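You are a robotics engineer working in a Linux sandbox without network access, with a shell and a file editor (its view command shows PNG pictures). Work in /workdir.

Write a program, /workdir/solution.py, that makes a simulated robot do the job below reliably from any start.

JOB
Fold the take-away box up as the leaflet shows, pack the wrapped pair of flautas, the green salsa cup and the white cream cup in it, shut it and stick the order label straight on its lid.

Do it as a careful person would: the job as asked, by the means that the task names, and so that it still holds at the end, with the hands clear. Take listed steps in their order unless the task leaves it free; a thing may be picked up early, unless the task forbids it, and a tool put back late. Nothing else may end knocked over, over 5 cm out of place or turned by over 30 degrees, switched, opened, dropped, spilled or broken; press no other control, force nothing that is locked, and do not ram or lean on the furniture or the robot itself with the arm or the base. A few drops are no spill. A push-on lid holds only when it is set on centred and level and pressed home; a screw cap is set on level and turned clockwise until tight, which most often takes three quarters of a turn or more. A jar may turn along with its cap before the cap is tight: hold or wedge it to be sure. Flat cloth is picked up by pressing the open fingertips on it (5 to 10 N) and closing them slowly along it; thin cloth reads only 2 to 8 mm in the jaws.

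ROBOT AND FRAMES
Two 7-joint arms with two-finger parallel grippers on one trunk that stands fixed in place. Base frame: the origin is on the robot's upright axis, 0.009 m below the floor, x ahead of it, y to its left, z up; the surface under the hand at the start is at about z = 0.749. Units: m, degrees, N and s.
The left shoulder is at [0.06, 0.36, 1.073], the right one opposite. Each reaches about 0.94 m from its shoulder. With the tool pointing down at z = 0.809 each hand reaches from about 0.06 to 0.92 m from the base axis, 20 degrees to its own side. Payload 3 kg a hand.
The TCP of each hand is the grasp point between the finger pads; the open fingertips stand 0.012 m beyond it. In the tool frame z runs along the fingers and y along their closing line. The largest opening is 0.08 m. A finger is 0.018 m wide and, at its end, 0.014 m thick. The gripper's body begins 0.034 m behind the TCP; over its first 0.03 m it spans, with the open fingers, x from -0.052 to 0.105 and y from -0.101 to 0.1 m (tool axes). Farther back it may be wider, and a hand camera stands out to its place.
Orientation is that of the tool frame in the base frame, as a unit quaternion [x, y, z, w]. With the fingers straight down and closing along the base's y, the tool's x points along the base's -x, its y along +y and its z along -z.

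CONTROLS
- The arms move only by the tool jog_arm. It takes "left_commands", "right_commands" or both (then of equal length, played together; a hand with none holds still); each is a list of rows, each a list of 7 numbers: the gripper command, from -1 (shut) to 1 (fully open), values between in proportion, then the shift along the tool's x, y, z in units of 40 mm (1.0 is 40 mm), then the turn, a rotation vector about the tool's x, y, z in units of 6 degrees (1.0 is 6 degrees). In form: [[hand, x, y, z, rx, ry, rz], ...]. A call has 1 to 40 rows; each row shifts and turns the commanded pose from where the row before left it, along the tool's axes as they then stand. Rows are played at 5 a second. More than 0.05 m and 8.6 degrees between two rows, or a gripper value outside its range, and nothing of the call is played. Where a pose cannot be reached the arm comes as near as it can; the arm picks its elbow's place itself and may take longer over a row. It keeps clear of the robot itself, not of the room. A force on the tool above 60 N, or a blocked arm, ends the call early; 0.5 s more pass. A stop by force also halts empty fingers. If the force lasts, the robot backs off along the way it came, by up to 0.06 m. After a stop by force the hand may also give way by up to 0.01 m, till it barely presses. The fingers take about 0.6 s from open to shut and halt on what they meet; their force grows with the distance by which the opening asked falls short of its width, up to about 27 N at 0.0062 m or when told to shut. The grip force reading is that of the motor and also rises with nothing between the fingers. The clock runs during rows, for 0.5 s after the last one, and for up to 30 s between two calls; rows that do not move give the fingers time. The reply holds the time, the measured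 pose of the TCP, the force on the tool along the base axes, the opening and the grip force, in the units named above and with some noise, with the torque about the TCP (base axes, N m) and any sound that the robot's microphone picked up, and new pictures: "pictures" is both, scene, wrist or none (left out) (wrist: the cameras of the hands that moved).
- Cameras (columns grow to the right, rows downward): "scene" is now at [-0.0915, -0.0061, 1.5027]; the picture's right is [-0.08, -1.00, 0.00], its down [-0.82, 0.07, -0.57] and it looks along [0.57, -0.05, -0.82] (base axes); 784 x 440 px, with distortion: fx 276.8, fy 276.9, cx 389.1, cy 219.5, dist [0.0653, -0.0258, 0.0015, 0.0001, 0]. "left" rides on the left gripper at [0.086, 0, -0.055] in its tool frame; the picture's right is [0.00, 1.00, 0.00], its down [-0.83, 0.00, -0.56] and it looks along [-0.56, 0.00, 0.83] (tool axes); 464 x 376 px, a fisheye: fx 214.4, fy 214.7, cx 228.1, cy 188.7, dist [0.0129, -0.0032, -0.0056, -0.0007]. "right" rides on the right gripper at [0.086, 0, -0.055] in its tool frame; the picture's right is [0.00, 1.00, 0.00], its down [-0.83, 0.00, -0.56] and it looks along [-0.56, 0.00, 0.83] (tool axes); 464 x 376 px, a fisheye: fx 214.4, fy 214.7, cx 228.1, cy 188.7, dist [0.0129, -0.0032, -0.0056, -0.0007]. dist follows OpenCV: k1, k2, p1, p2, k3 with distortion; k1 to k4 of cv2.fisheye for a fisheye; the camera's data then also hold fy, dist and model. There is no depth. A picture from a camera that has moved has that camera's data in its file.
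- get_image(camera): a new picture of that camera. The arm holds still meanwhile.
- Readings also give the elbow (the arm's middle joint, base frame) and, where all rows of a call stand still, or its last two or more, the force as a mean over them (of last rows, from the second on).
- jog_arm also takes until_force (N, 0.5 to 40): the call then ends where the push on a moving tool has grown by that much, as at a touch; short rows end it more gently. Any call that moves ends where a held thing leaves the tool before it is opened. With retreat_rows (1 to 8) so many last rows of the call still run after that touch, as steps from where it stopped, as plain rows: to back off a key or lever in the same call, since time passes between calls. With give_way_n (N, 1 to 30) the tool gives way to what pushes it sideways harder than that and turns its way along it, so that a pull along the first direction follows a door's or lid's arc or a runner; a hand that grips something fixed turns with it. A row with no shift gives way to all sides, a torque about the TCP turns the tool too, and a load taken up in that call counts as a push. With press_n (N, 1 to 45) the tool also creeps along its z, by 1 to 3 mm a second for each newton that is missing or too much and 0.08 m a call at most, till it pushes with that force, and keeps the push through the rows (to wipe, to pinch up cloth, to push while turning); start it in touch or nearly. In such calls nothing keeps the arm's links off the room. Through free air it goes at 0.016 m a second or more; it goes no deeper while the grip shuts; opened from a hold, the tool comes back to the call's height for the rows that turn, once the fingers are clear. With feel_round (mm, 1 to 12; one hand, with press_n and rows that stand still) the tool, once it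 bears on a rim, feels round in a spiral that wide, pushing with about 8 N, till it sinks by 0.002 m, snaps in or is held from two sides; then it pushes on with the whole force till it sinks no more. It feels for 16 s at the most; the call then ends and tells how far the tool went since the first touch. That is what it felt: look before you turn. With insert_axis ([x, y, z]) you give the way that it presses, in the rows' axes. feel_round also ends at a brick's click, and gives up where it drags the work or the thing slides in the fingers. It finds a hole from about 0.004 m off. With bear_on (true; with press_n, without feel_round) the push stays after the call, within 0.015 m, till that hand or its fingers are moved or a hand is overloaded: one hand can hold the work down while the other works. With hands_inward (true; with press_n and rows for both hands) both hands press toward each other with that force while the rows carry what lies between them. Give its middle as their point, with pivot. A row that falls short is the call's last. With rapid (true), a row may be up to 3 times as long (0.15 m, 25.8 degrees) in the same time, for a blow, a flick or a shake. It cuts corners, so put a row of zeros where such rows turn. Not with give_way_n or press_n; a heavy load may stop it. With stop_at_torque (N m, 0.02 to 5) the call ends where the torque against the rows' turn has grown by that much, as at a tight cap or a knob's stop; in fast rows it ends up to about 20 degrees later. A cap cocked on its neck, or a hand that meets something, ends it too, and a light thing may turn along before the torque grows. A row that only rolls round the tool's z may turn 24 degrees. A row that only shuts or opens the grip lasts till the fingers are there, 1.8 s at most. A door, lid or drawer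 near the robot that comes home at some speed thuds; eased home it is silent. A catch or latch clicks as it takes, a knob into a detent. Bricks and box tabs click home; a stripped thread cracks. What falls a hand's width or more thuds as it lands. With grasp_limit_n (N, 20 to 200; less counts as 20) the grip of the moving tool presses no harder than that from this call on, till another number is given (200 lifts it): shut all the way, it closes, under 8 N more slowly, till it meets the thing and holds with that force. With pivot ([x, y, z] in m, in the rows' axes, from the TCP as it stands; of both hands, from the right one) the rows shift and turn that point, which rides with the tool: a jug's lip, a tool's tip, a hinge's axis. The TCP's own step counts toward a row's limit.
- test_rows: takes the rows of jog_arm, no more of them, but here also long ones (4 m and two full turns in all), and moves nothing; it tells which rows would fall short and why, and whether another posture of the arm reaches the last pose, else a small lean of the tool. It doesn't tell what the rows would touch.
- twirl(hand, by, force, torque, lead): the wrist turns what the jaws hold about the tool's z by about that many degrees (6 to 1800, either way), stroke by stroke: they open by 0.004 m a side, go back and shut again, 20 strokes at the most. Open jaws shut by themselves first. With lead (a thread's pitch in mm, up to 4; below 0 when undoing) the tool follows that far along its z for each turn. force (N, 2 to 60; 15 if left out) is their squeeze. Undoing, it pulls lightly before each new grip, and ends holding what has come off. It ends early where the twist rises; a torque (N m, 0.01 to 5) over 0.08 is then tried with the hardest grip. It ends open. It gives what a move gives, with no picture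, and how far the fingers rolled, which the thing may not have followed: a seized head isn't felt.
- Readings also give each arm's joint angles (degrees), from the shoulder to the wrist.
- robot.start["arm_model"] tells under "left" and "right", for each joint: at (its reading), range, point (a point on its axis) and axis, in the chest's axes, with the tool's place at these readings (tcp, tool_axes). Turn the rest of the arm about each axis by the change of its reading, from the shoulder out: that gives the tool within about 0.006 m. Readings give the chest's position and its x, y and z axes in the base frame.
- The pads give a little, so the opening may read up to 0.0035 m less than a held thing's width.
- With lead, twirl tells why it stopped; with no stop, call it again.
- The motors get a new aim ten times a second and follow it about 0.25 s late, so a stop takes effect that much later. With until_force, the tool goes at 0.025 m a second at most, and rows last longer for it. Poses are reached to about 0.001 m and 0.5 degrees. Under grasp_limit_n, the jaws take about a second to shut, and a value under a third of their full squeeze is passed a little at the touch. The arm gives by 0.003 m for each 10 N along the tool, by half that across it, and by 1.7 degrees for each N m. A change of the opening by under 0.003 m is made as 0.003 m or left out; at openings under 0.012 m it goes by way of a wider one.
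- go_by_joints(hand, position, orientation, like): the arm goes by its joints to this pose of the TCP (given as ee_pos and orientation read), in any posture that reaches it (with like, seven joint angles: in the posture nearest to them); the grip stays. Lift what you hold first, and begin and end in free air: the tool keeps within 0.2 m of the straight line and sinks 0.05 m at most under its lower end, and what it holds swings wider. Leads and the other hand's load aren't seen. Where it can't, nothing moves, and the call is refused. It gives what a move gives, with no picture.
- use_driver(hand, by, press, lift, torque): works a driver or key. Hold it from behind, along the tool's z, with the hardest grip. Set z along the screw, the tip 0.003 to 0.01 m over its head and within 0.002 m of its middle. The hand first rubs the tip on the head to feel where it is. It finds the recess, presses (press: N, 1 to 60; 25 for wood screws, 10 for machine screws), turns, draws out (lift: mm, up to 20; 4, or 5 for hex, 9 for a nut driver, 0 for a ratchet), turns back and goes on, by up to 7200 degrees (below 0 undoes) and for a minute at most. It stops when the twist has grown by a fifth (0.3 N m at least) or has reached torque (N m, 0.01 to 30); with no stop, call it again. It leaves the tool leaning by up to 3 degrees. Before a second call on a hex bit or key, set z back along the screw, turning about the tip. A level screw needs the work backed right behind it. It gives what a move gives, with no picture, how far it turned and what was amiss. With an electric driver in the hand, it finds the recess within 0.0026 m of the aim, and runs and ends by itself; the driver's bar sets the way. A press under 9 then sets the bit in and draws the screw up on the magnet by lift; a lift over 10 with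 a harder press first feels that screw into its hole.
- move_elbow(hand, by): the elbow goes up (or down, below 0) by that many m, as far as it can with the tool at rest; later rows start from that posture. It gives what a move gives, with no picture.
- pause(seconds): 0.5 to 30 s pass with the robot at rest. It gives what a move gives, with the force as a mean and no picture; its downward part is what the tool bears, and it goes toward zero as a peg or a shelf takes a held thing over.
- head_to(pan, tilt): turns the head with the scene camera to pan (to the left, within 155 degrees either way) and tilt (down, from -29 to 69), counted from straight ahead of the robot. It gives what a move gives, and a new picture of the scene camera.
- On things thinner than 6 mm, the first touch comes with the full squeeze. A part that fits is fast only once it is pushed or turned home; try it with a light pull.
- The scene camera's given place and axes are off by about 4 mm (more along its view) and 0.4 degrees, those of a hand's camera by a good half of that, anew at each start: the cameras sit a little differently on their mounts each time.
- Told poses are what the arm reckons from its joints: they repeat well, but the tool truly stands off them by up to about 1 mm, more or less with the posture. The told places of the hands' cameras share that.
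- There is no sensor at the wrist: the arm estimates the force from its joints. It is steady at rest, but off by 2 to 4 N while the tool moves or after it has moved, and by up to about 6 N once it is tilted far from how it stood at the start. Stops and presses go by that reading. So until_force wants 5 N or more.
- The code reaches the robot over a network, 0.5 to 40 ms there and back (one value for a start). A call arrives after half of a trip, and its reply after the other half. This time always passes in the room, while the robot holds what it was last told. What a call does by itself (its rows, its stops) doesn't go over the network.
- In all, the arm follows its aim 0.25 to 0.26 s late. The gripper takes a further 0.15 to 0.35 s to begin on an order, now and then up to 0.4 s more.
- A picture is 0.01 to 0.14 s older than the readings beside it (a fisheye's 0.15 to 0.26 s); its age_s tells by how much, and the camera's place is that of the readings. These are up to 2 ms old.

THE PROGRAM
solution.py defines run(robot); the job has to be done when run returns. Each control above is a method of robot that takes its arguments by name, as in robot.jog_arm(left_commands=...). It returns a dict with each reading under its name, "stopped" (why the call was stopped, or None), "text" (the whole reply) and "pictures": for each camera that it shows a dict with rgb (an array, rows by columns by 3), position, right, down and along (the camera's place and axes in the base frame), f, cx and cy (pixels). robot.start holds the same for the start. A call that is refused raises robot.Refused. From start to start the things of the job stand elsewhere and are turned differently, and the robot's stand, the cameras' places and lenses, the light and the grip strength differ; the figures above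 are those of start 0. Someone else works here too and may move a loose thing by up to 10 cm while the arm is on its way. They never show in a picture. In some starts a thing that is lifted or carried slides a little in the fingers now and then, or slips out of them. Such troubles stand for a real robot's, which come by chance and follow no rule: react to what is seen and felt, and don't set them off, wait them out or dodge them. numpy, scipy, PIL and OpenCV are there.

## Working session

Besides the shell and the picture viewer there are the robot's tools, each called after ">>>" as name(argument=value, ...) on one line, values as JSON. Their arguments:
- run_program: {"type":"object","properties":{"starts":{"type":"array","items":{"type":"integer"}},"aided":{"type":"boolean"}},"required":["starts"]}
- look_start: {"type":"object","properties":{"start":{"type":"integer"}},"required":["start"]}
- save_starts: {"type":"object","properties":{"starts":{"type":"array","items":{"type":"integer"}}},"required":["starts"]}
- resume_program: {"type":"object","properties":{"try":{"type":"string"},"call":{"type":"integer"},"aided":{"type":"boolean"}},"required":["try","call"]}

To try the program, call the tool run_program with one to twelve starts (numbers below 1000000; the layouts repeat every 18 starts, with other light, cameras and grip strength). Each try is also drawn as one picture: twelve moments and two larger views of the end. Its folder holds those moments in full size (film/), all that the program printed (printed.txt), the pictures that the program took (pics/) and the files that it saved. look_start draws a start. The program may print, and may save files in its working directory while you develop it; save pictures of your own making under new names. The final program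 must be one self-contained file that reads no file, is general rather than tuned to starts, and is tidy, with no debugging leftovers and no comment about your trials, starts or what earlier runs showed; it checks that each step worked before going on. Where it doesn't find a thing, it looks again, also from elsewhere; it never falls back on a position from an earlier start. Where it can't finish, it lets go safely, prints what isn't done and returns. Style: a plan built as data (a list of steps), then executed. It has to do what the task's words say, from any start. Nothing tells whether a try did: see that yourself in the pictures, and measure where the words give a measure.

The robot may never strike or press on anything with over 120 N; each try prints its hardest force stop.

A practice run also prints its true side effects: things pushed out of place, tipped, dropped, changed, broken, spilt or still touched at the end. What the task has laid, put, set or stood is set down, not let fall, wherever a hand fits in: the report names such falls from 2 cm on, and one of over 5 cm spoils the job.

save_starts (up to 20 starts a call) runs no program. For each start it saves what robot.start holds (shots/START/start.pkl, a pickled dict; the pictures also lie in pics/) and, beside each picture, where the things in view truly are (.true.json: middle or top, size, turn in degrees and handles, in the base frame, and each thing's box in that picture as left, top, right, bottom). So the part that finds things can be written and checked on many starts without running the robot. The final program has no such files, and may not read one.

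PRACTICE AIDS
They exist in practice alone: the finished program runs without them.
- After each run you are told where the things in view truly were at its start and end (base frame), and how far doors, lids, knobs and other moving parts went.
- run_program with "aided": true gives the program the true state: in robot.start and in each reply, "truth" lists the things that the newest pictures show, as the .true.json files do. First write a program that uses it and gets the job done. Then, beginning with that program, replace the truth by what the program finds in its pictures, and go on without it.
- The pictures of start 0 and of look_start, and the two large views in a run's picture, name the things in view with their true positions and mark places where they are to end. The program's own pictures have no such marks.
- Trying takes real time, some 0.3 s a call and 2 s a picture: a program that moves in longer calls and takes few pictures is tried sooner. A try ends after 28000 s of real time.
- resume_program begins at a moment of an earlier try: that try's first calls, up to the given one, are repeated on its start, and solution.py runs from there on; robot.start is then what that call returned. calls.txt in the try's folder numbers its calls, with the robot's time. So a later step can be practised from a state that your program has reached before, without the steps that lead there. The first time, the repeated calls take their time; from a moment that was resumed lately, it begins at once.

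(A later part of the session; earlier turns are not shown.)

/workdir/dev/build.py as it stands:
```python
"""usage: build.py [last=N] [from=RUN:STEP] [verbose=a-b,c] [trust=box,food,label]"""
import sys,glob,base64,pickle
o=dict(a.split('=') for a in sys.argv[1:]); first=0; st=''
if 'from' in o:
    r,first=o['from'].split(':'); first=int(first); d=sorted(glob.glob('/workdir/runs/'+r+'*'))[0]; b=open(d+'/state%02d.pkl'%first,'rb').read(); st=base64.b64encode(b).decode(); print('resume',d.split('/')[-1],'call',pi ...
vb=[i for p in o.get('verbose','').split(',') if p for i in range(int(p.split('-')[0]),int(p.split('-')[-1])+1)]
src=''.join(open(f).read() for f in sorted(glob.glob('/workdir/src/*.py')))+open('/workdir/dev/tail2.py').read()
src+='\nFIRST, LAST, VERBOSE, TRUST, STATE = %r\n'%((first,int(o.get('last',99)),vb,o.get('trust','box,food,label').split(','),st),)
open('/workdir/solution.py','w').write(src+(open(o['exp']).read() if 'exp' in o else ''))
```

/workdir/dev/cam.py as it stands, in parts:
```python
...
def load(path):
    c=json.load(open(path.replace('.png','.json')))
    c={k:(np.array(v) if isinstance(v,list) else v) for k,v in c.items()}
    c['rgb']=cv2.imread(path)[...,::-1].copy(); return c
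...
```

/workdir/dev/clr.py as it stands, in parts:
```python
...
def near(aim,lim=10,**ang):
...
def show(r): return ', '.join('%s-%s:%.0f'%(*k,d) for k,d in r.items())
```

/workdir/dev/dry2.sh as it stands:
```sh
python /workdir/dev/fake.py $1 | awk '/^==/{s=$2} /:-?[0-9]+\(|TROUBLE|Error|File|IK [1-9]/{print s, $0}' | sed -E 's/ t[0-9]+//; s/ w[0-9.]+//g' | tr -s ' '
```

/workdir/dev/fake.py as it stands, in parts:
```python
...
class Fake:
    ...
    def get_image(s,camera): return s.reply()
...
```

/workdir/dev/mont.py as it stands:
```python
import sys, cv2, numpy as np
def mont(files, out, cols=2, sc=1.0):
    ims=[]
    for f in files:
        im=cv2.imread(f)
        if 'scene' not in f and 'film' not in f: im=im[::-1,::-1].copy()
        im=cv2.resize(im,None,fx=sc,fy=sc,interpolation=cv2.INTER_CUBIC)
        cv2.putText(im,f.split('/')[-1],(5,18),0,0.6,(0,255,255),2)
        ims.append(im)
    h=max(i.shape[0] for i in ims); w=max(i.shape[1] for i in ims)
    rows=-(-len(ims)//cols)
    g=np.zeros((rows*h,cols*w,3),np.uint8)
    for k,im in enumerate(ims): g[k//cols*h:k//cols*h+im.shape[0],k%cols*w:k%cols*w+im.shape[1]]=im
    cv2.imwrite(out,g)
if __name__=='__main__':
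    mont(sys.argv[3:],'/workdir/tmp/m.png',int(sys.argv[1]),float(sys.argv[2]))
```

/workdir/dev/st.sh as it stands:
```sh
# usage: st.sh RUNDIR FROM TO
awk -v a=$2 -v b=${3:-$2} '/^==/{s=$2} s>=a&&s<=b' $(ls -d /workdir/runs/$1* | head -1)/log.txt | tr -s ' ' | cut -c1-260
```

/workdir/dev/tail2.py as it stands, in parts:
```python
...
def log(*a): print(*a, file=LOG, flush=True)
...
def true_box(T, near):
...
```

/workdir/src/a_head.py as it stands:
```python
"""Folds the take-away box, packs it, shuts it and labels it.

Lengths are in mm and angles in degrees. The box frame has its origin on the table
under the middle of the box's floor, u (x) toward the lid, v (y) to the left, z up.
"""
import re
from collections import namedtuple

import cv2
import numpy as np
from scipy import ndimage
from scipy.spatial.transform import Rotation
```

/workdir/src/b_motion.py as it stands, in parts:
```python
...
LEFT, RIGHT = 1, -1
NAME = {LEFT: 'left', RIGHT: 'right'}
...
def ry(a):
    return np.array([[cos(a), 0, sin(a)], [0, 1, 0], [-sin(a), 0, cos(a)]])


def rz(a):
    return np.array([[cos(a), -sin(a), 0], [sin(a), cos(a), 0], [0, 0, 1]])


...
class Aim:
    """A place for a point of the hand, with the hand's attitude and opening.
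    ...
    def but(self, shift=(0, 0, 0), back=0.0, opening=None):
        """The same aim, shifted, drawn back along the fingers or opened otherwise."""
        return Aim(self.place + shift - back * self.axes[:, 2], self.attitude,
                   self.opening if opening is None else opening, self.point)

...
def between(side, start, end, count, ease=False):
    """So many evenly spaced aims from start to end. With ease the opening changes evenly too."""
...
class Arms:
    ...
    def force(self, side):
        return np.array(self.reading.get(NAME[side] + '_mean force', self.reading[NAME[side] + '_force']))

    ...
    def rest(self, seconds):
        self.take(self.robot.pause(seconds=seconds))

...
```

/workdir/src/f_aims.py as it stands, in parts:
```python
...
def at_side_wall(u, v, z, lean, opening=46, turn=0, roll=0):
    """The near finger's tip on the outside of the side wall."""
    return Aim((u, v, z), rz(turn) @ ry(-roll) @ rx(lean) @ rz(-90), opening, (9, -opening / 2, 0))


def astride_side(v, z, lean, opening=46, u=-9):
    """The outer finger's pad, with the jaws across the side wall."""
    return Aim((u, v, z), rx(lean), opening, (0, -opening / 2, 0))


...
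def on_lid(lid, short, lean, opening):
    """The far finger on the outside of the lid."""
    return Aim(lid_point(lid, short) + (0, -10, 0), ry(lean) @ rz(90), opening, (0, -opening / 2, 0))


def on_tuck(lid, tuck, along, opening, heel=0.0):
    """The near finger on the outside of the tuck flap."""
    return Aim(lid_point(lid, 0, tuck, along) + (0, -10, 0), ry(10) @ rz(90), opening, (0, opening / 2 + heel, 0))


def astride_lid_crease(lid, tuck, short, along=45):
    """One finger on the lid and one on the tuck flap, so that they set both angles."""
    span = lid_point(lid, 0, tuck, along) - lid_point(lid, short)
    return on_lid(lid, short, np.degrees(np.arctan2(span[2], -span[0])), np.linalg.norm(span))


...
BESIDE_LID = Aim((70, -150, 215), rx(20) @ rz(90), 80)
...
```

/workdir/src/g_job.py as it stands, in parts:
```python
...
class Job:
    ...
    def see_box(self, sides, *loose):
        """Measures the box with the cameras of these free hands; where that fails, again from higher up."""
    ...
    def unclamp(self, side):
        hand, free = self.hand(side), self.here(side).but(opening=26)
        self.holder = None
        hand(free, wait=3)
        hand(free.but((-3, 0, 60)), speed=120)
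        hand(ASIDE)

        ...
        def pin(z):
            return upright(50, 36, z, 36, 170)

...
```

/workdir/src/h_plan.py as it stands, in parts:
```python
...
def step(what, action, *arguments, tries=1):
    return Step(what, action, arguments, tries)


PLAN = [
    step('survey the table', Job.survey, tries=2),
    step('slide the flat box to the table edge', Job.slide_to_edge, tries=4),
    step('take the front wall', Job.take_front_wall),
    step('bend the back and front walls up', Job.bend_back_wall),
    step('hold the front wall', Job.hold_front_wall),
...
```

>>> run_program(starts=[3], aided=true)

```text
start 3: the program ran to its end; ended at 53 s after 28 calls; force stops 0; side effects: none; picture: runs/079_start3/film.png
truly, at the start (base frame, m): take-away box middle [0.405, -0.004, 0.738], turned -112.0 degrees; wrapped pair of flautas middle [0.313, 0.335, 0.758], turned 85.0 degrees; take-away box inside top [0.408, -0.006, 0.74], turned -112.0 degrees; green salsa cup middle [0.408, 0.286, 0.757], turned 85.0 degrees; white cream cup middle [0.415, 0.367, 0.757], turned 85.0 degrees; order label middle [0.51, -0.446, 0.812], turned -47.0 degrees; take-away box tuck flap middle [0.657, -0.106, 0.738], turned to -0.0 degrees (shut 90.0, open 0.0); take-away box left inner wall middle [0.479, 0.181, 0.738], turned to 0.0 degrees (shut 90.0, open 0.0); take-away box left wall top middle [0.466, 0.149, 0.738], turned to 0.0 degrees (shut 90.0, open 0.0); pink prep board middle [0.37, 0.33, 0.741], turned 85.0 degrees; take-away box lid middle [0.576, -0.073, 0.738], turned to -0.0 degrees (shut 90.0, open 0.0); take-away box right lid wing middle [0.535, -0.176, 0.738], turned to 0.0 degrees (shut 90.0, open 0.0); take-away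 box left outer wall middle [0.453, 0.117, 0.738], turned to 0.0 degrees (shut 90.0, open 0.0); take-away box left front ear middle [0.365, 0.144, 0.738], turned to -0.0 degrees (shut 90.0, open 0.0); take-away box left back ear middle [0.535, 0.075, 0.738], turned to 0.0 degrees (shut 90.0, open 0.0); striped tortilla cloth middle [0.578, 0.501, 0.755], its own corners [[0.688, 0.477, 0.741], [0.628, 0.551, 0.743], [0.534, 0.468, 0.744], [0.616, 0.501, 0.759]], 19% lying open
truly, at the end (base frame, m): take-away box middle [0.405, -0.004, 0.738], turned -112.0 degrees; wrapped pair of flautas middle [0.313, 0.335, 0.758], turned 85.0 degrees; take-away box inside top [0.408, -0.006, 0.74], turned -112.0 degrees; green salsa cup middle [0.408, 0.286, 0.757], turned 85.0 degrees; white cream cup middle [0.415, 0.367, 0.757], turned 85.0 degrees; order label middle [0.51, -0.446, 0.812], turned -47.0 degrees; label feeder middle [0.529, -0.428, 0.774], turned -47.0 degrees; pink prep board middle [0.37, 0.33, 0.741], turned 85.0 degrees; take-away box left inner wall middle [0.479, 0.181, 0.738], turned to 0.0 degrees (shut 90.0, open 0.0); take-away box left wall top middle [0.466, 0.149, 0.738], turned to 0.0 degrees (shut 90.0, open 0.0); take-away box left front ear middle [0.365, 0.144, 0.738], turned to -0.0 degrees (shut 90.0, open 0.0); take-away box right inner wall middle [0.33, -0.189, 0.738], turned to 0.0 degrees (shut 90.0, open 0.0); take-away box left outer wall middle [0.453, 0.117, 0.738], turned to 0.0 degrees (shut 90.0, open 0.0); take-away box right back ear middle [0.444, -0.152, 0.738], turned to 0.0 degrees (shut 90.0, open 0.0); take-away box right lid wing middle [0.535, -0.176, 0.738], turned to 0.0 degrees (shut 90.0, open 0.0); take-away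 box right wall top middle [0.343, -0.157, 0.738], turned to 0.0 degrees (shut 90.0, open 0.0)
truly, parts that move: take-away box tuck flap turns from 90 (shut) to 0 (open) degrees: -0 at the start, -0 to -0 on the way, -0 at the end; take-away box left inner wall turns from 90 (shut) to 0 (open) degrees: 0 at the start, 0 to 0 on the way, 0 at the end; take-away box left wall top turns from 90 (shut) to 0 (open) degrees: 0 at the start, 0 to 0 on the way, 0 at the end; take-away box lid turns from 90 (shut) to 0 (open) degrees: -0 at the start, -0 to -0 on the way, -0 at the end; take-away box right lid wing turns from 90 (shut) to 0 (open) degrees: 0 at the start, 0 to 0 on the way, 0 at the end; take-away box left outer wall turns from 90 (shut) to 0 (open) degrees: 0 at the start, 0 to 0 on the way, 0 at the end; take-away box left front ear turns from 90 (shut) to 0 (open) degrees: -0 at the start, -0 to -0 on the way, -0 at the end; take-away box left back ear turns from 90 (shut) to 0 (open) degrees: 0 at the start, 0 to 0 on the way, 0 at the end
```

```bash
cd /workdir && cat $(ls -d runs/* | tail -1)/log.txt
```

```text
plain 2.5 [ 10.4 -12.1   4.  157.8  45.2  36.5 -23. ]
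twisted 6.2 [ 77.1 -32.4 -72.8 160.7 -13.4  27.4  17.9] [0.104, -0.5228, 1.3531]
like [  4.3 -32.4   0.  160.7 -13.4  27.4  17.9] 8.1 [ 42.6 -14.4 -29.5 159.3  33.7  31.7 -15. ] [-0.3 -0.3 -0.1]
like [ 13.1 -14.4   0.  159.3  33.7  31.7 -15. ] 9.5 [ 22.4 -12.4  -8.4 158.3  41.3  34.8 -20.3] [ 0.3 -0.2  0.5]
twisted 12.1 [ 77.1 -32.3 -72.9 160.6 -13.1  27.6  17.9]
like30 [ 47.1 -32.3 -42.9 160.6 -13.1  27.6  17.9] 13.3 [ 70.1 -24.5 -61.8 160.8   6.8  27.1   3.9]
like30 [ 40.1 -24.5 -31.8 160.8   6.8  27.1   3.9] 14.5 [ 55.9 -17.5 -44.2 160.   25.5  29.5  -9.3]
like30 [ 25.9 -17.5 -14.2 160.   25.5  29.5  -9.3] 15.8 [ 39.1 -13.8 -25.9 159.1  35.7  32.4 -16.6]
twisted 17.9 [ 77.2 -32.5 -73.  160.7 -13.4  27.5  18.1]
elbow 0.3 19.8 [ 38.4 -13.7 -25.1 159.   36.1  32.5 -16.9] [0.0801, -0.389, 1.3978] [ 0.  -0.3  0.1] t: 19.8
left_ee_pos: [0.5158, 0.281, 0.9882]
left_orientation: [0.0, 1.0, 0.0, -0.001]
left_force: [-1.2, 0.5, 0.5]
left_moment: [-0.06, -0.2, -0.09]

elbow 0.3 20.7 [ 38.5 -13.8 -25.2 159.   36.   32.5 -16.8] [0.0801, -0.389, 1.3978] [ 0.  -0.4  0.1] t: 20.7
left_ee_pos: [0.5158, 0.2809, 0.9883]
left_orientation: [0.0, 1.0, 0.0, 0.0]
left_force: [-1.0, 0.4, 0.5]
left_moment: [-0.06, -0.18, -0.1]
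le
elbow -0.03 22.4 [ 72.1 -26.4 -64.8 160.9   2.1  26.8   7.2] [0.0978, -0.4861, 1.3718] [ 0.  -0.4  0. ] t: 22.4
left_ee_pos: [0.5159, 0.2807, 0.9883]
left_orientation: [0.0, 1.0, 0.0, 0.0]
left_force: [-1.5, 0.6, 0.7]
left_moment: [-0.06, -0.18, -0.1]
le
elbow 0.3 23.8 [ 48.2 -15.3 -35.6 159.5  31.2  30.9 -13.4] [0.0831, -0.406, 1.3949] [-0.1 -0.3  0. ] t: 23.8
left_ee_pos: [0.5158, 0.281, 0.9882]
left_orientation: [-0.001, 1.0, 0.0, -0.001]
left_force: [-1.2, 0.8, 0.7]
left_moment: [-0.13, -0.17, -0.
plain 28.1 [ 17.8  -0.4   4.9 137.3  29.9  39.1 -90.1]
twisted 31.4 [ -70.8  -38.1   86.8  133.    67.3   65.2 -112.8] [0.0752, 0.152, 1.3249]
like [  16.   -38.1    0.   133.    67.3   65.2 -112.8] 34.8 [ 18.3  -0.4   4.4 137.3  30.2  39.1 -90.1] [ 0.  -0.3 -0.3]
like [ 22.7  -0.4   0.  137.3  30.2  39.1 -90.1] 35.5 [ 18.3  -0.4   4.4 137.3  30.2  39.1 -90.1] [ 0.  -0.3 -0.1]
twisted 38.9 [ -70.9  -37.9   86.8  132.9   67.3   65.4 -112.6]
like30 [ -40.9  -37.9   56.8  132.9   67.3   65.4 -112.6] 39.7 [ -70.5  -34.7   87.3  133.2   65.    62.7 -111.6]
like30 [ -40.5  -34.7   57.3  133.2   65.    62.7 -111.6] 40.5 [ -70.1  -31.5   87.8  133.5   62.6   60.  -110.4]
like30 [ -40.1  -31.5   57.8  133.5   62.6   60.  -110.4] 42.8 [-17.4  -0.6  40.1 137.4  30.8  39.  -90.7]
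twisted 45.2 [ -70.9  -38.1   86.8  133.    67.4   65.5 -113.1]
elbow 0.3 46.9 [-55.5  -1.9  78.1 137.   32.7  40.  -92.2] [0.1299, 0.32, 1.3889] [ 0.1  0.2 -0.1] t: 46.9
left_ee_pos: [0.5201, 0.1343, 0.9712]
left_orientation: [0.697, 0.695, -0.123, 0.124]
left_force: [-1.3, 0.4, -0.3]
left_moment: [-0.17, -0.18
elbow 0.3 47.7 [-55.6  -1.9  78.1 137.   32.7  40.  -92.2] [0.1299, 0.32, 1.3889] [ 0.  -0.1  0. ] t: 47.7
left_ee_pos: [0.52, 0.134, 0.9713]
left_orientation: [0.697, 0.695, -0.123, 0.124]
left_force: [-1.2, -0.2, -0.3]
left_moment: [-0.11, -0.16, 
elbow -0.03 49.1 [ -69.3  -24.2   88.6  134.2   56.9   54.4 -107.6] [0.0921, 0.2112, 1.3619] [ 0.  -0.4  0.2] t: 49.1
left_ee_pos: [0.52, 0.1337, 0.9715]
left_orientation: [0.697, 0.695, -0.123, 0.124]
left_force: [-1.4, -1.2, 0.0]
left_moment: [-0.03, -0.27, 
elbow 0.3 50.3 [-66.3  -7.   88.4 136.3  39.3  42.7 -96.7] [0.121, 0.2939, 1.3869] [ 0.  -0.2 -0.4] t: 50.3
left_ee_pos: [0.52, 0.1339, 0.9709]
left_orientation: [0.697, 0.695, -0.123, 0.124]
left_force: [-1.1, 1.5, -1.3]
left_moment: [-0.26, -0.19, 
```

```bash
cd /workdir && cat > tmp/e80.py <<'P'

def sq(self):
    hand = self.hand(RIGHT)
    hand(astride_side(-150, 110, 55), astride_side(-175, 130, 45), at_side_wall(0, -180, 130, 38, 80), speed=150)
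    hand(at_side_wall(20, -178, 66, 39, 80), at_side_wall(20, -160, 42, 48, 80), speed=80)
    for a in (at_side_wall(20, -130, 44, 59, 80, 6), at_side_wall(20, -116, 46.5, 62.5, 80, 8.5), at_side_wall(20, -103, 49, 66, 80, 11), *[at_side_wall(u, -102.5, 49.5, 66, 80, 10.5) for u in (15, 10, 5, 0, -5, -10, -18)]):
        hand(a, speed=30)
PLAN[7] = PLAN[7]._replace(action=sq)
P
python dev/build.py exp=tmp/e80.py from=076_start5:7 last=7 verbose=7 trust=
```

```text
resume 076_start5 call 78
```

>>> resume_program(try="076_start5", call=78, aided=true)

```text
start 5: the program ran to its end; ended at 144 s after 24 calls; force stops 0; side effects: order box front is still touched; order box back is still touched; order box right side is still touched; picture: runs/080_start5/film.png
truly, at the start (base frame, m): take-away box middle [0.393, -0.104, 0.746], turned -121.0 degrees; wrapped pair of flautas middle [0.416, 0.273, 0.766], turned 8.0 degrees; take-away box inside top [0.396, -0.106, 0.748], turned -121.0 degrees; green salsa cup middle [0.389, 0.175, 0.766], turned 8.0 degrees; white cream cup middle [0.469, 0.186, 0.766], turned 8.0 degrees; order label middle [0.417, -0.53, 0.82], turned -77.0 degrees; take-away box right lid wing middle [0.495, -0.294, 0.746], turned to 0.0 degrees (shut 90.0, open 0.0); take-away box tuck flap middle [0.626, -0.244, 0.746], turned to -0.0 degrees (shut 90.0, open 0.0); take-away box lid middle [0.551, -0.199, 0.746], turned to -0.0 degrees (shut 90.0, open 0.0); label feeder middle [0.443, -0.524, 0.782], turned -77.0 degrees; take-away box right back ear middle [0.408, -0.256, 0.746], turned to 0.0 degrees (shut 90.0, open 0.0); take-away box left inner wall middle [0.495, 0.067, 0.746], turned to 0.0 degrees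 (shut 90.0, open 0.0); striped tortilla cloth middle [0.602, 0.394, 0.763], its own corners [[0.71, 0.364, 0.749], [0.654, 0.441, 0.752], [0.556, 0.364, 0.752], [0.64, 0.392, 0.767]], 19% lying open; pink prep board middle [0.423, 0.22, 0.749], turned 8.0 degrees; take-away box left wall top middle [0.477, 0.037, 0.746], turned to 0.0 degrees (shut 90.0, open 0.0); take-away box back wall middle [0.473, -0.152, 0.746], turned to -0.0 degrees (shut 90.0, open 0.0)
truly, at the end (base frame, m): take-away box middle [0.447, -0.125, 0.747], turned -91.0 degrees; wrapped pair of flautas middle [0.416, 0.273, 0.766], turned 8.0 degrees; take-away box inside top [0.451, -0.125, 0.748], turned -91.0 degrees; green salsa cup middle [0.389, 0.175, 0.766], turned 8.0 degrees; white cream cup middle [0.469, 0.186, 0.766], turned 8.0 degrees; order label middle [0.417, -0.53, 0.82], turned -77.0 degrees; take-away box right back ear middle [0.479, -0.22, 0.776], turned to 89.3 degrees (shut 90.0, open 0.0); take-away box right outer wall middle [0.446, -0.227, 0.778], turned to 82.5 degrees (shut 90.0, open 0.0); take-away box right wall top middle [0.446, -0.231, 0.813], turned to 19.0 degrees (shut 90.0, open 0.0); take-away box left front ear middle [0.387, -0.002, 0.778], turned to 0.1 degrees (shut 90.0, open 0.0); take-away box right inner wall middle [0.447, -0.215, 0.843], turned to 18.0 degrees (shut 90.0, open 0.0); take-away box right front ear middle [0.412, -0.22, 0.778], turned to 89.0 degrees (shut 90.0, open 0.0); take-away box front wall middle [0.386, -0.124, 0.779], turned to 89.3 degrees (shut 90.0, open 0.0); take-away box right lid wing middle [0.506, -0.236, 0.87], turned to -0.9 degrees (shut 90.0, open 0.0); take-away box left outer wall middle [0.449,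 0.005, 0.747], turned to 0.5 degrees (shut 90.0, open 0.0); take-away box left wall top middle [0.45, 0.04, 0.748], turned to 1.2 degrees (shut 90.0, open 0.0)
truly, parts that move: take-away box right lid wing turns from 90 (shut) to 0 (open) degrees: 0 at the start, -0.9 to 0.3 on the way, -0.9 at the end; take-away box tuck flap turns from 90 (shut) to 0 (open) degrees: -0 at the start, -0 to -0 on the way, -0 at the end; take-away box lid turns from 90 (shut) to 0 (open) degrees: -0 at the start, -0 to 0.6 on the way, 0.6 at the end; take-away box right back ear turns from 90 (shut) to 0 (open) degrees: 0 at the start, 0 to 131.2 on the way, 89.3 at the end; take-away box left inner wall turns from 90 (shut) to 0 (open) degrees: 0 at the start, 0 to 4.3 on the way, 1.3 at the end; take-away box left wall top turns from 90 (shut) to 0 (open) degrees: 0 at the start, 0 to 4.9 on the way, 1.2 at the end; take-away box back wall turns from 90 (shut) to 0 (open) degrees: -0 at the start, -0 to 130.5 on the way, 60.9 at the end; take-away box left front ear turns from 90 (shut) to 0 (open) degrees: -0 at the start, -0 to 0.2 on the way, 0.1 at the end
```

```bash
cd /workdir && cat $(ls -d runs/* | tail -1)/log.txt
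```

```text
== 7 square the right side @78
 t133 R[0 -180 130] w80.0  :: box[0 2 2] y0 t1 BW=62 FW=88 RBE=72 RIW=18 ROW=34 RWT=19
 t135 R[20 -160 42] d[0 2 -0] w80.0  :: box[0 2 2] y0 t1 BW=62 FW=88 RBE=72 RFE=82 RIW=18 ROW=34 RWT=19
 t137 R[20 -130 44] d[-0 -7 4] w80.0 F[-5 -12 13]  :: box[1 4 2] y0 t0 BW=62 RBE=72 RFE=86 RIW=18 ROW=49 RWT=19
 t138 R[20 -116 46] d[0 -10 9] w80.0 F[-8 -18 27]  :: box[1 4 2] y0 t0 BW=62 RBE=73 RFE=87 RIW=18 ROW=61 RWT=19
 t139 R[20 -103 49] w80.0  :: box[1 3 2] y0 t1 BW=59 FW=88 RBE=85 RIW=18 ROW=82 RWT=19
 t140 R[15 -102 50] w80.0  :: box[0 3 2] y0 t1 BW=60 RBE=86 RIW=18 ROW=82 RWT=19
 t140 R[10 -102 50] w80.0  :: box[0 3 2] y0 t1 BW=64 RBE=86 RIW=18 ROW=83 RWT=19
 t141 R[5 -102 50] w80.0  :: box[0 3 2] y0 t1 BW=71 RBE=86 RIW=18 ROW=82 RWT=19
 t142 R[0 -102 50] w80.0  :: box[0 3 2] y0 t1 BW=75 RBE=87 RIW=18 ROW=83 RWT=19
 t143 R[-5 -102 50] w80.0  :: box[-1 3 2] y0 t1 BW=80 RBE=88 RIW=18 ROW=83 RWT=19
 t143 R[-10 -102 50] w80.0  :: box[-1 3 2] y-1 t1 BW=82 RBE=88 RIW=18 ROW=83 RWT=19
 t144 R[-18 -102 50] d[0 -2 0] w80.0  :: box[-2 2 2] y-1 t1 BW=91 RIW=18 ROW=82 RWT=19
END box[-2 2 2] y-1 t1 BW=61 RIW=18 ROW=82 RWT=19
```

```bash
cd /workdir && cat > tmp/c1.py <<'P'
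exec(open('/workdir/dev/clr.py').read()); exec(open('/workdir/src/f_aims.py').read())
def sim(path,rest,top,inner,bw=61):
    ow=rest
    for a,b in zip(path,path[1:]):
        for k,aim in enumerate(between(RIGHT,at_side_wall(*a),at_side_wall(*b),3)):
            for _ in range(40):
                r=near(aim,9,back=bw,front=90,right_outer=ow,right_top=top,right_inner=inner,right_back_ear=85,right_front_ear=85)
                t=[k for k,d in r.items() if d<.6 and k[1] in('right outer','right top','right inner')]
                if not t: break
                ow+=1.5; last=t
            print('   ',aim.place[1:],'r%.0f'%np.hypot(aim.place[1]+98.3,aim.place[2]-1.3),'ow',ow,show({k:d for k,d in r.items() if 'ear' not in k[1]}).replace('right ',''))
path=[(0,-215,130,38,80),(20,-200,66,39,80),(20,-170,28,42,80),(20,-142,29,48,80,3),(20,-128,41,59,80,6),(20,-103,49,66,80,11)]
for st in ((29,17,16),(47,36,18)):
    print(st); sim(path,*st)
P
python tmp/c1.py
```

```text
(29, 17, 16)
    [-210.   108.7] r155 ow 29 
    [-205.    87.3] r137 ow 29 
    [-200.   66.] r121 ow 29 
    [-190.    53.3] r105 ow 29 
    [-180.    40.7] r91 ow 29 
    [-170.   28.] r77 ow 29 
    [-160.7   28.3] r68 ow 29 fB-outer:7, fB-top:6, fB-inner:6
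    [-151.3   28.7] r60 ow 30.5 body-inner:6, fB-outer:1, fB-top:1, fB-inner:2
    [-142.   29.] r52 ow 36.5 body-inner:9, fB-outer:1, fB-top:1, fB-inner:2
    [-137.3   33. ] r50 ow 42.5 fB-outer:2, fB-top:2, fB-inner:5
    [-132.7   37. ] r50 ow 48.5 fB-outer:1, fB-top:4, fB-inner:7
    [-128.   41.] r50 ow 56.0 fB-outer:1, fB-top:7
    [-119.7   43.7] r47 ow 66.5 fB-outer:1
    [-111.3   46.3] r47 ow 77.0 fB-outer:1
    [-103.   49.] r48 ow 87.5 body-wing:7, fA-back:8, fA-lid:9, fA-wing:7, fB-outer:1
(47, 36, 18)
    [-210.   108.7] r155 ow 47 
    [-205.    87.3] r137 ow 47 
    [-200.   66.] r121 ow 47 
    [-190.    53.3] r105 ow 47 
    [-180.    40.7] r91 ow 47 
    [-170.   28.] r77 ow 47 
    [-160.7   28.3] r68 ow 47 
    [-151.3   28.7] r60 ow 47 
    [-142.   29.] r52 ow 47 cam-inner:8
    [-137.3   33. ] r50 ow 47 fB-outer:6, fB-top:8
    [-132.7   37. ] r50 ow 48.5 fB-outer:1, fB-top:4
    [-128.   41.] r50 ow 56.0 fB-outer:1, fB-top:7
    [-119.7   43.7] r47 ow 66.5 fB-outer:1
    [-111.3   46.3] r47 ow 77.0 fB-outer:1
    [-103.   49.] r48 ow 87.5 body-wing:7, fA-back:8, fA-lid:9, fA-wing:7, fB-outer:1
```

```bash
cd /workdir && for n in 2 4 7 13; do echo "## $n"; sh dev/st.sh 076_start$n 31 34 | grep -E "look|END|L\[12 10 65|L\[22 10 82" | sed 's/flaut.*cream[^t]*t[0-9]*//' | cut -c1-170; done; sh dev/st.sh 076_start4 34 | grep -E " 6[0-9]\]" | cut -c1-60 | tr '\n' ';'; grep -i -E "lid|tuck" runs/076_start4/pics/*.true.json 2>/dev/null | head -3; python - <<'P'
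import pickle,glob
f=sorted(glob.glob('/workdir/runs/076_start4/look*.pkl'))[-1]; L=pickle.load(open(f,'rb'))
for k,t in L['T'].items():
    if 'lid' in k or 'tuck' in k or k=='take-away box' or 'label' in k: print(t)
P
```

```text
## 2
 t487 L[22 10 82] w76.2 F[-1 2 6] 
 t490 L[12 10 65] d[2 -1 4] w79.2 F[0 4 10] 
 look 37 left right box[-5 2 1] y0 t0 BW=91 
 look 38 right box[1 0 1] y-0 t0 BW=91 L=91 
 look 39 left right box[1 0 1] y-0 t0 BW=91 L=91  label[11 -39 105] y-0 t20
 look 40 left right box[1 -1 1] y-0 t0 BW=90 L=91  label[2 -37 65] y-1 t2
 look 41 left box[1 0 1] y0 t0 BW=90 L=91  label[2 -36 65] y-1 t2
 look 42 left right box[3 -2 1] y0 t0 BW=91 L=91 TF=88  label[4 -39 64] y-1 t2
END box[-0 1 1] y-0 t0 BW=91 L=91 TF=88  label[1 -36 64] y-1 t2
## 4
 t467 L[22 10 82] w75.8 F[-1 -2 6] 
 t470 L[12 10 65] d[2 -0 4] w79.0 F[1 3 14] 
 look 37 left right box[0 1 2] y0 t0 BW=91 RWT=88 
 look 38 right box[1 1 2] y0 t0 BW=91 L=91 
 look 39 left right box[1 1 2] y0 t0 BW=91 L=91 RWT=88  label[11 -38 105] y-1 t20
 look 40 left right box[2 1 2] y0 t0 BW=90 L=82 RWT=88 TF=96  label[4 -36 74] y-1 t7
 look 41 left box[1 1 2] y1 t0 BW=90 L=82 RWT=88 TF=96  label[4 -36 74] y-0 t7
 look 42 left right box[-3 -2 2] y-2 t0 BW=91 L=85 TF=94  label[-2 -40 71] y-2 t4
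END box[-0 1 2] y-0 t0 BW=91 L=85 RWT=88 TF=94  label[1 -37 71] y-0 t4
## 7
 t489 L[22 10 82] w75.7 
 t492 L[12 10 65] d[2 0 4] w79.3 F[1 4 10] 
 look 39 left right box[-2 5 2] y0 t0 BW=93 RIW=98 RWT=81 
 look 40 right box[0 -1 2] y0 t0 BW=91 L=91 
 look 41 left right box[0 -1 2] y0 t0 BW=91 L=91 RIW=98 RWT=81  label[12 -39 105] y-1 t21
 look 42 left right box[-1 -0 2] y0 t0 BW=90 L=84 RIW=98 RWT=81 TF=95  label[5 -36 72] y-2 t6
 look 43 left box[0 -0 2] y0 t0 BW=90 L=84 RIW=98 RWT=81 TF=95  label[6 -36 72] y-2 t6
 look 44 left right box[2 -2 2] y0 t0 BW=91 L=87 TF=92  label[8 -39 68] y-2 t2
END box[0 0 2] y0 t0 BW=91 L=87 RIW=98 RWT=81 TF=92  label[6 -37 68] y-2 t2
## 13
 t468 L[22 10 82] d[-1 -0 2] w76.1 F[-2 -0 8] 
 t471 L[12 10 65] d[2 0 5] w79.4 F[1 2 13] 
 look 37 left right box[-3 1 1] y0 t0 BW=92 
 look 38 right box[0 0 1] y1 t0 BW=91 L=91 
 look 39 left right box[0 0 1] y1 t0 BW=91 L=91  label[10 -35 105] y-0 t20
 look 40 left right box[0 0 1] y1 t0 BW=91 L=89  label[2 -34 66] y-0 t0
 look 41 left box[0 1 1] y0 t0 BW=91 L=89  label[2 -33 66] y-1 t0
 look 42 left right box[0 1 1] y0 t0 BW=91 L=92 TF=88  label[2 -33 64] y-1 t2
END box[-1 1 1] y-0 t0 BW=91 L=92 TF=88  label[0 -33 64] y-1 t2
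 t526 L[50 -37 62] d[-0 -1 4] w0.0 F[-2 3 11] ; t530 L[31 -37 62] d[-0 -1 4] w0.0 F[-1 2 9] ; t534 L[12 -37 61] d[0 -0 4] w0.0 F[1 1 11] ; t538 L[-6 -37 61] d[-1 0 4] w0.0 F[-3 4 12] ; t542 L[-25 -37 60] d[-0 -1 4] w0.0 F[0 1 9] ; t546 L[-44 -37 60] d[-1 -0 3] w0.0 F[-1 3 9] ; t551 L[-44 -37 60] d[-0 -0 3] w35.8 F[-0 3 11] ; t555 L[-25 -37 60] d[-0 -0 4] w35.8 F[1 2 10] ; t558 L[-6 -37 61] d[-1 -1 4] w35.8 F[-1 0 9] ; t562 L[12 -37 61] d[-1 0 4] w35.8 F[-2 1 12] ; t566 L[31 -37 62] d[-0 -0 4] w35.8 F[-3 2 10] ; t570 L[50 -37 62] d[0 -0 5] w36.2 F[-2 2 12] ; t574 L[-32 -37 60] d[0 -0 3] w35.8 F[-2 2 10] ;{'name': 'take-away box', 'centre': [0.445, 0.115, 0.746], 'size': [0.196, 0.123, 0.003], 'yaw': -93.0, 'tilt': 0, 'foot_top_z': [0.744, 0.747]}
{'name': 'order label', 'centre': [0.445, 0.077, 0.815], 'size': [0.076, 0.114, 0.0], 'yaw': -93.0, 'tilt': 4, 'foot_top_z': [0.81, 0.82]}
{'name': 'take-away box lid', 'centre': [0.446, 0.115, 0.813], 'moves': 'turns', 'axis': [-0.05, -1.0, 0.0], 'pivot': [0.506, 0.112, 0.809], 'now': 84.7, 'shut_open': [90.0, 0.0]}
{'name': 'take-away box left lid wing', 'centre': [0.447, 0.202, 0.79], 'handles': [[0.433, 0.203, 0.769]], 'moves': 'turns', 'axis': [-1.0, 0.05, 0.08], 'pivot': [0.452, 0.201, 0.813], 'now': 88.9, 'shut_open': [90.0, 0.0]}
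{'name': 'take-away box tuck flap', 'centre': [0.387, 0.117, 0.79], 'handles': [[0.387, 0.117, 0.77]], 'moves': 'turns', 'axis': [-0.05, -1.0, 0.0], 'pivot': [0.387, 0.117, 0.818], 'now': 94.4, 'shut_open': [90.0, 0.0]}
```

```bash
cd /workdir && python dev/mont.py 2 1.4 $(ls runs/076_start4/pics/*.png | tail -2) $(ls runs/076_start2/pics/*.png | tail -2)
```

```text
(no output)
```

View /workdir/tmp/m.png

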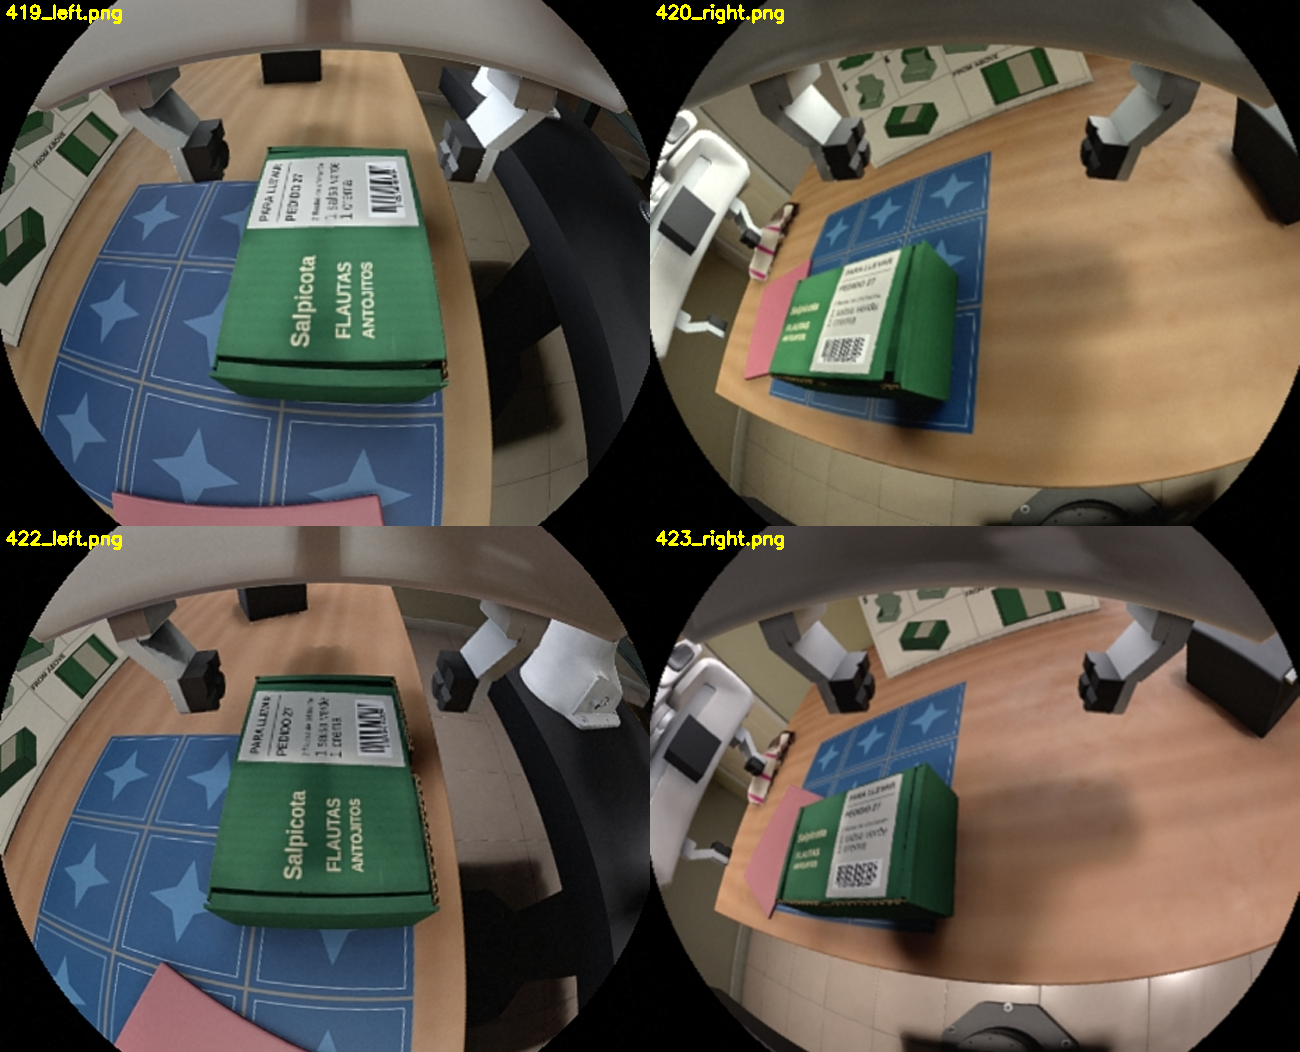

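```bash
cd /workdir
cat > tmp/e81.py <<'P'

def variants(self):
    hand = self.hand(LEFT); spy = self.robot
    def lid():
        spy.T = {}; spy.get_image(camera='right'); a = true_box(spy.T, self.eyes.box)[1]
        if 'L' not in a: spy.get_image(camera='left'); a = true_box(spy.T, self.eyes.box)[1]
        return '%.1f' % a.get('L', np.nan)
    LEAN = rz(15) @ ry(10)
    for name, u, v, att, w, sp in (('up label', -35, 37, rz(0), 36, 20), ('lean label', -35, 37, LEAN, 36, 20), ('up off', -35, -40, rz(0), 36, 20), ('lean off', -35, -40, LEAN, 36, 20),
                                   ('lean hinge', 47, 37, LEAN, 36, 20), ('up slow', -35, 37, rz(0), 36, 4), ('up hinge', 47, 37, rz(0), 36, 20), ('lean mid', 5, -10, LEAN, 0, 40), ('lean mid slow', -20, -20, LEAN, 0, 5),
                                   ('up mid', 5, -10, rz(0), 0, 40), ('lean front', -45, -20, LEAN, 0, 5)):
        def at(z): return Aim((u, v, z), att, w, (-9, 0, 0) if 'lean' in name else (0, 0, 0))
        hand(at(95), speed=120); hand(at(78), speed=80); hand(at(61 + u / 40), speed=20, wait=2); f = self.arms.force(LEFT); a = lid()
        hand(at(68), speed=sp); hand(at(95), speed=40); b = lid(); self.arms.rest(4); log('VAR', name, f, a, b, lid())
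PLAN.append(step('variants', variants))
P
python dev/build.py exp=tmp/e81.py from=076_start4:33 verbose=33-34 trust=
```

```text
resume 076_start4 call 310
```

>>> resume_program(try="076_start4", call=310, aided=true)

```text
start 4: the program ran to its end; ended at 705 s after 218 calls; force stops 0; side effects: none; picture: runs/081_start4/film.png
truly, at the start (base frame, m): take-away box middle [0.425, -0.015, 0.746], turned -76.0 degrees; wrapped pair of flautas middle [0.558, 0.384, 0.766], turned -82.0 degrees; take-away box inside top [0.429, -0.014, 0.747], turned -76.0 degrees; green salsa cup middle [0.46, 0.411, 0.765], turned -82.0 degrees; white cream cup middle [0.47, 0.332, 0.765], turned -82.0 degrees; order label middle [0.485, -0.372, 0.819], turned -89.0 degrees; pink prep board middle [0.504, 0.377, 0.748], turned -82.0 degrees; striped tortilla cloth middle [0.73, 0.521, 0.762], its own corners [[0.833, 0.476, 0.748], [0.788, 0.56, 0.751], [0.68, 0.497, 0.752], [0.767, 0.514, 0.767]], 19% lying open; take-away box right lid wing middle [0.632, -0.078, 0.746], turned to 0.0 degrees (shut 90.0, open 0.0); take-away box right back ear middle [0.544, -0.112, 0.746], turned to 0.0 degrees (shut 90.0, open 0.0); box leaflet middle [0.891, -0.002, 0.877], turned -90.0 degrees; label feeder middle [0.511, -0.372, 0.782], turned -89.0 degrees; take-away box left inner wall middle [0.377, 0.178, 0.746], turned to 0.0 degrees (shut 90.0, open 0.0); take-away box right inner wall middle [0.473, -0.209, 0.746], turned to 0.0 degrees (shut 90.0, open 0.0); take-away box right wall top middle [0.465, -0.175, 0.746], turned to 0.0 degrees (shut 90.0, open 0.0); take-away box right outer wall middle [0.456, -0.141, 0.746], turned to 0.0 degrees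 (shut 90.0, open 0.0)
truly, at the end (base frame, m): green salsa cup middle [0.419, 0.056, 0.759], turned -29.0 degrees; order label middle [0.447, 0.078, 0.819], turned -93.0 degrees; take-away box tuck flap middle [0.387, 0.118, 0.798], turned to 97.3 degrees (shut 90.0, open 0.0); take-away box lid middle [0.447, 0.115, 0.817], turned to 80.9 degrees (shut 90.0, open 0.0); take-away box front wall middle [0.384, 0.118, 0.777], turned to 89.6 degrees (shut 90.0, open 0.0); take-away box left wall top middle [0.449, 0.211, 0.809], turned to 90.6 degrees (shut 90.0, open 0.0); take-away box left lid wing middle [0.446, 0.203, 0.794], turned to 88.8 degrees (shut 90.0, open 0.0); take-away box left outer wall middle [0.449, 0.214, 0.777], turned to 89.6 degrees (shut 90.0, open 0.0); take-away box right lid wing middle [0.439, 0.028, 0.794], turned to 88.8 degrees (shut 90.0, open 0.0); take-away box right wall top middle [0.442, 0.02, 0.809], turned to 88.1 degrees (shut 90.0, open 0.0); take-away box back wall middle [0.506, 0.113, 0.777], turned to 90.7 degrees (shut 90.0, open 0.0); take-away box right outer wall middle [0.442, 0.017, 0.777], turned to 89.6 degrees (shut 90.0, open 0.0); pink prep board middle [0.504, 0.377, 0.748], turned -82.0 degrees; label feeder middle [0.511, -0.372, 0.782], turned -89.0 degrees
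truly, parts that move: take-away box right lid wing turns from 90 (shut) to 0 (open) degrees: 0 at the start, -0.9 to 146.3 on the way, 88.8 at the end; take-away box right back ear turns from 90 (shut) to 0 (open) degrees: 0 at the start, -0.1 to 131.5 on the way, 89.5 at the end; take-away box left inner wall turns from 90 (shut) to 0 (open) degrees: 0 at the start, 0 to 113.2 on the way, 88.7 at the end; take-away box right inner wall turns from 90 (shut) to 0 (open) degrees: 0 at the start, 0 to 110.9 on the way, 91.3 at the end; take-away box right wall top turns from 90 (shut) to 0 (open) degrees: 0 at the start, 0 to 99.1 on the way, 88.1 at the end; take-away box right outer wall turns from 90 (shut) to 0 (open) degrees: 0 at the start, 0 to 91 on the way, 89.6 at the end; take-away box left back ear turns from 90 (shut) to 0 (open) degrees: 0 at the start, 0 to 142.6 on the way, 89.5 at the end; take-away box left lid wing turns from 90 (shut) to 0 (open) degrees: 0 at the start, -5.5 to 145.2 on the way, 88.8 at the end
```

```bash
cd /workdir && d=$(ls -d runs/* | tail -1); echo $d; awk '/^==/{s=$2} s>=33&&s<=34' $d/log.txt | sed -E 's/ w[0-9.]+//; s/box\[[^]]*\] y[-0-9]+ t[0-9]+//; s/(flaut|salsa|cream|label)\[[^]]*\] y[-0-9]+ t[0-9]+//g; s/ (RWT|BW|TF)=[0-9]+//g' | tr -s ' ' | cut -c1-70 | tr '\n' ';'; echo; grep VAR $d/log.txt
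```

```text
runs/081_start4
== 33 lay the label @310; t495 R[-35 -60 185] d[-2 -0 0] L[70 40 200] w79.7 :: L=91 ; t496 R[-35 -60 120] :: L=91 ; t498 L[75 -30 150] :: L=91 ; look 0 left right L=91 ; t500 R[-35 -60 110] :: L=91 ; t502 L[50 -36 100] :: L=90 ; t504 L[50 -36 72] :: L=90 ; t505 L[50 -36 63] d[-1 -0 6] F[-6 2 20] :: L=82 ; t508 R[-35 -60 110] d[2 -1 -2] :: L=89 ; t511 R[-76 -60 110] :: L=90 ; t514 R[-20 -205 170] :: L=90 ; t515 L[50 -36 72] :: L=84 ; t517 L[0 -20 150] :: L=84 ; look 1 left right L=84 ; box [448 118 -1] moved 1 err [-1.2 -0.3 -0.7] L 84/84;== 34 press the label @340; look 2 left L=84 ; label [450 80 -2] err [-1.1 -0.7 -0.7]; t524 L[49 -37 90] :: L=84 ; t525 L[49 -37 76] :: L=84 ; t526 L[49 -37 62] d[0 -1 4] F[-3 0 10] :: L=90 ; t528 L[49 -37 76] :: L=81 ; t529 L[30 -37 76] :: L=81 ; t530 L[30 -37 62] d[-0 -1 4] F[-1 -0 7] :: L=92 ; t532 L[30 -37 76] :: L=84 ; t533 L[11 -37 76] :: L=84 ; t534 L[11 -37 61] d[0 -1 4] F[1 -0 7] :: L=92 ; t536 L[11 -37 76] :: L=82 ; t536 L[-7 -37 76] :: L=82 ; t538 L[-7 -37 61] d[-1 -0 3] F[-2 2 10] :: L=92 ; t539 L[-7 -37 76] :: L=84 ; t540 L[-26 -37 76] :: L=84 ; t542 L[-26 -37 60] d[-0 -1 3] F[-0 1 7] :: L=92 ; t543 L[-26 -37 76] :: L=84 ; t544 L[-45 -37 76] :: L=84 ; t546 L[-45 -37 60] d[-0 -1 3] F[-1 4 8] :: L=91 ; t547 L[-45 -37 76] :: L=84 ; t549 L[-45 -37 90] :: L=84 ; t549 L[-45 -37 76] :: L=85 ; t551 L[-45 -37 60] d[-0 -1 3] F[-0 2 6] :: L=91 ; t553 L[-45 -37 76] :: L=84 ; t554 L[-26 -37 76] :: L=84 ; t555 L[-26 -37 60] d[-0 -1 3] F[0 1 8] :: L=92 ; t556 L[-26 -37 76] :: L=84 ; t558 L[-7 -37 76] :: L=84 ; t559 L[-7 -37 61] d[1 -1 3] F[2 1 9] :: L=92 ; t560 L[-7 -37 76] :: L=84 ; t561 L[11 -37 76] :: L=84 ; t563 L[11 -37 61] d[-0 -1 3] F[1 1 7] :: L=91 ; t564 L[11 -37 76] :: L=85 ; t565 L[30 -37 76] :: L=85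 ; t567 L[30 -37 62] d[0 -1 4] F[-1 3 7] :: L=92 ; t568 L[30 -37 76] :: L=82 ; t569 L[49 -37 76] :: L=82 ; t570 L[49 -37 62] d[0 -1 4] F[-0 1 10] :: L=91 ; t572 L[49 -37 76] :: L=82 ; t574 L[-33 -37 76] :: L=83 ; t575 L[-33 -37 60] d[1 -0 4] F[-2 1 12] :: L=92 ; t577 L[-33 -37 76] :: L=84 ; t580 L[0 40 150] :: L=84 ; look 3 left right L=84 ; box [440 116 -2] moved 9 err [ 0.5 -0.4 -0.2] L 85/84;
VAR up label [-2.3  0.7  7.4] 91.5 82.5 82.5
VAR lean label [-1.2  0.5  7.1] 91.5 81.9 81.9
VAR up off [-1.1  2.   9.1] 91.5 82.1 82.1
VAR lean off [-1.   0.9  7.9] 91.5 81.1 81.1
VAR lean hinge [-1.6  3.  12.7] 91.2 82.1 82.1
VAR up slow [-1.4  2.  10.9] 91.5 84.4 84.4
VAR up hinge [-3.1  3.  13.7] 90.1 82.8 82.8
VAR lean mid [-1.3  4.   9.7] 91.5 81.4 81.4
VAR lean mid slow [-0.   0.8  7.3] 91.5 82.4 82.4
VAR up mid [-2.   3.7 10.2] 91.5 81.0 81.0
VAR lean front [-1.5  1.  11.5] 91.2 80.9 80.9
```

```bash
cd /workdir
cat > tmp/e82.py <<'P'

def shut(self):
    hand, lid, tuck = self.hand(LEFT), self.eyes.creases['lid'], self.eyes.creases['tuck']
    above = on_tuck(lid, tuck, 51, 62, 13.5).but((14, 0, 16))
    hand(above.but((0, 0, 30)))
    hand(above, on_tuck(lid + 3, 90, 51, 62, 13.5), on_tuck(lid + 8, 112, 51, 62, 13.5), speed=60)
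    hand(on_tuck(-8, 114, 39, 55), astride_lid_crease(-3, 112, 24, 39), speed=40, ease=True, wait=2)
    hand(astride_lid_crease(-3, 112, 34), speed=40, ease=True)
    self.unclamp(RIGHT)
    for lids in ((12, 22, 34), (45, 55), (61,), (67,)):
        hand(*[astride_lid_crease(lid, 110, min(76, 36 + 0.8 * lid)) for lid in lids], speed=35, ease=True)
    hand(on_lid(70, 74, -4, 80), on_lid(74, 72, 14, 80), on_lid(79, 70, 24, 80), on_lid(85, 70, 24, 80),
         on_lid(91, 70, 24, 80), speed=25, wait=2)
    hand(on_lid(91, 70, 24, 80).but((0, 0, 40)), speed=40)
    hand(BESIDE_LID)
    self.eyes.creases.update({'lid': 90, 'tuck': 90, 'back': 90, 'left wing': 90, 'right wing': 90})
    self.see_box(NAME, 'lid')
def variants(self):
    hand = self.hand(LEFT); spy = self.robot
    def lid():
        spy.T = {}; spy.get_image(camera='right'); a = true_box(spy.T, self.eyes.box)[1]
        if 'L' not in a: spy.get_image(camera='left'); a = true_box(spy.T, self.eyes.box)[1]
        return '%.1f/%.1f' % (a.get('L', np.nan), a.get('BW', np.nan))
    LEAN = rz(15) @ ry(10)
    for name, u, v, att, w, sp in (('up label', -35, 37, rz(0), 36, 20), ('up hinge', 47, 37, rz(0), 36, 20), ('lean mid', 5, -10, LEAN, 0, 40), ('lean front', -45, -20, LEAN, 0, 5)):
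        def at(z): return Aim((u, v, z), att, w, (-9, 0, 0) if 'lean' in name else (0, 0, 0))
        hand(at(95), speed=120); hand(at(78), speed=80); hand(at(61 + u / 40), speed=20, wait=2); f = self.arms.force(LEFT); a = lid()
        hand(at(68), speed=sp); hand(at(95), speed=40); log('VAR', name, f, a, lid())
PLAN[31] = PLAN[31]._replace(action=shut)
PLAN[32] = step('variants', variants)
P
python dev/build.py exp=tmp/e82.py from=076_start4:31 verbose=31 last=32 trust=
```

```text
resume 076_start4 call 288
```

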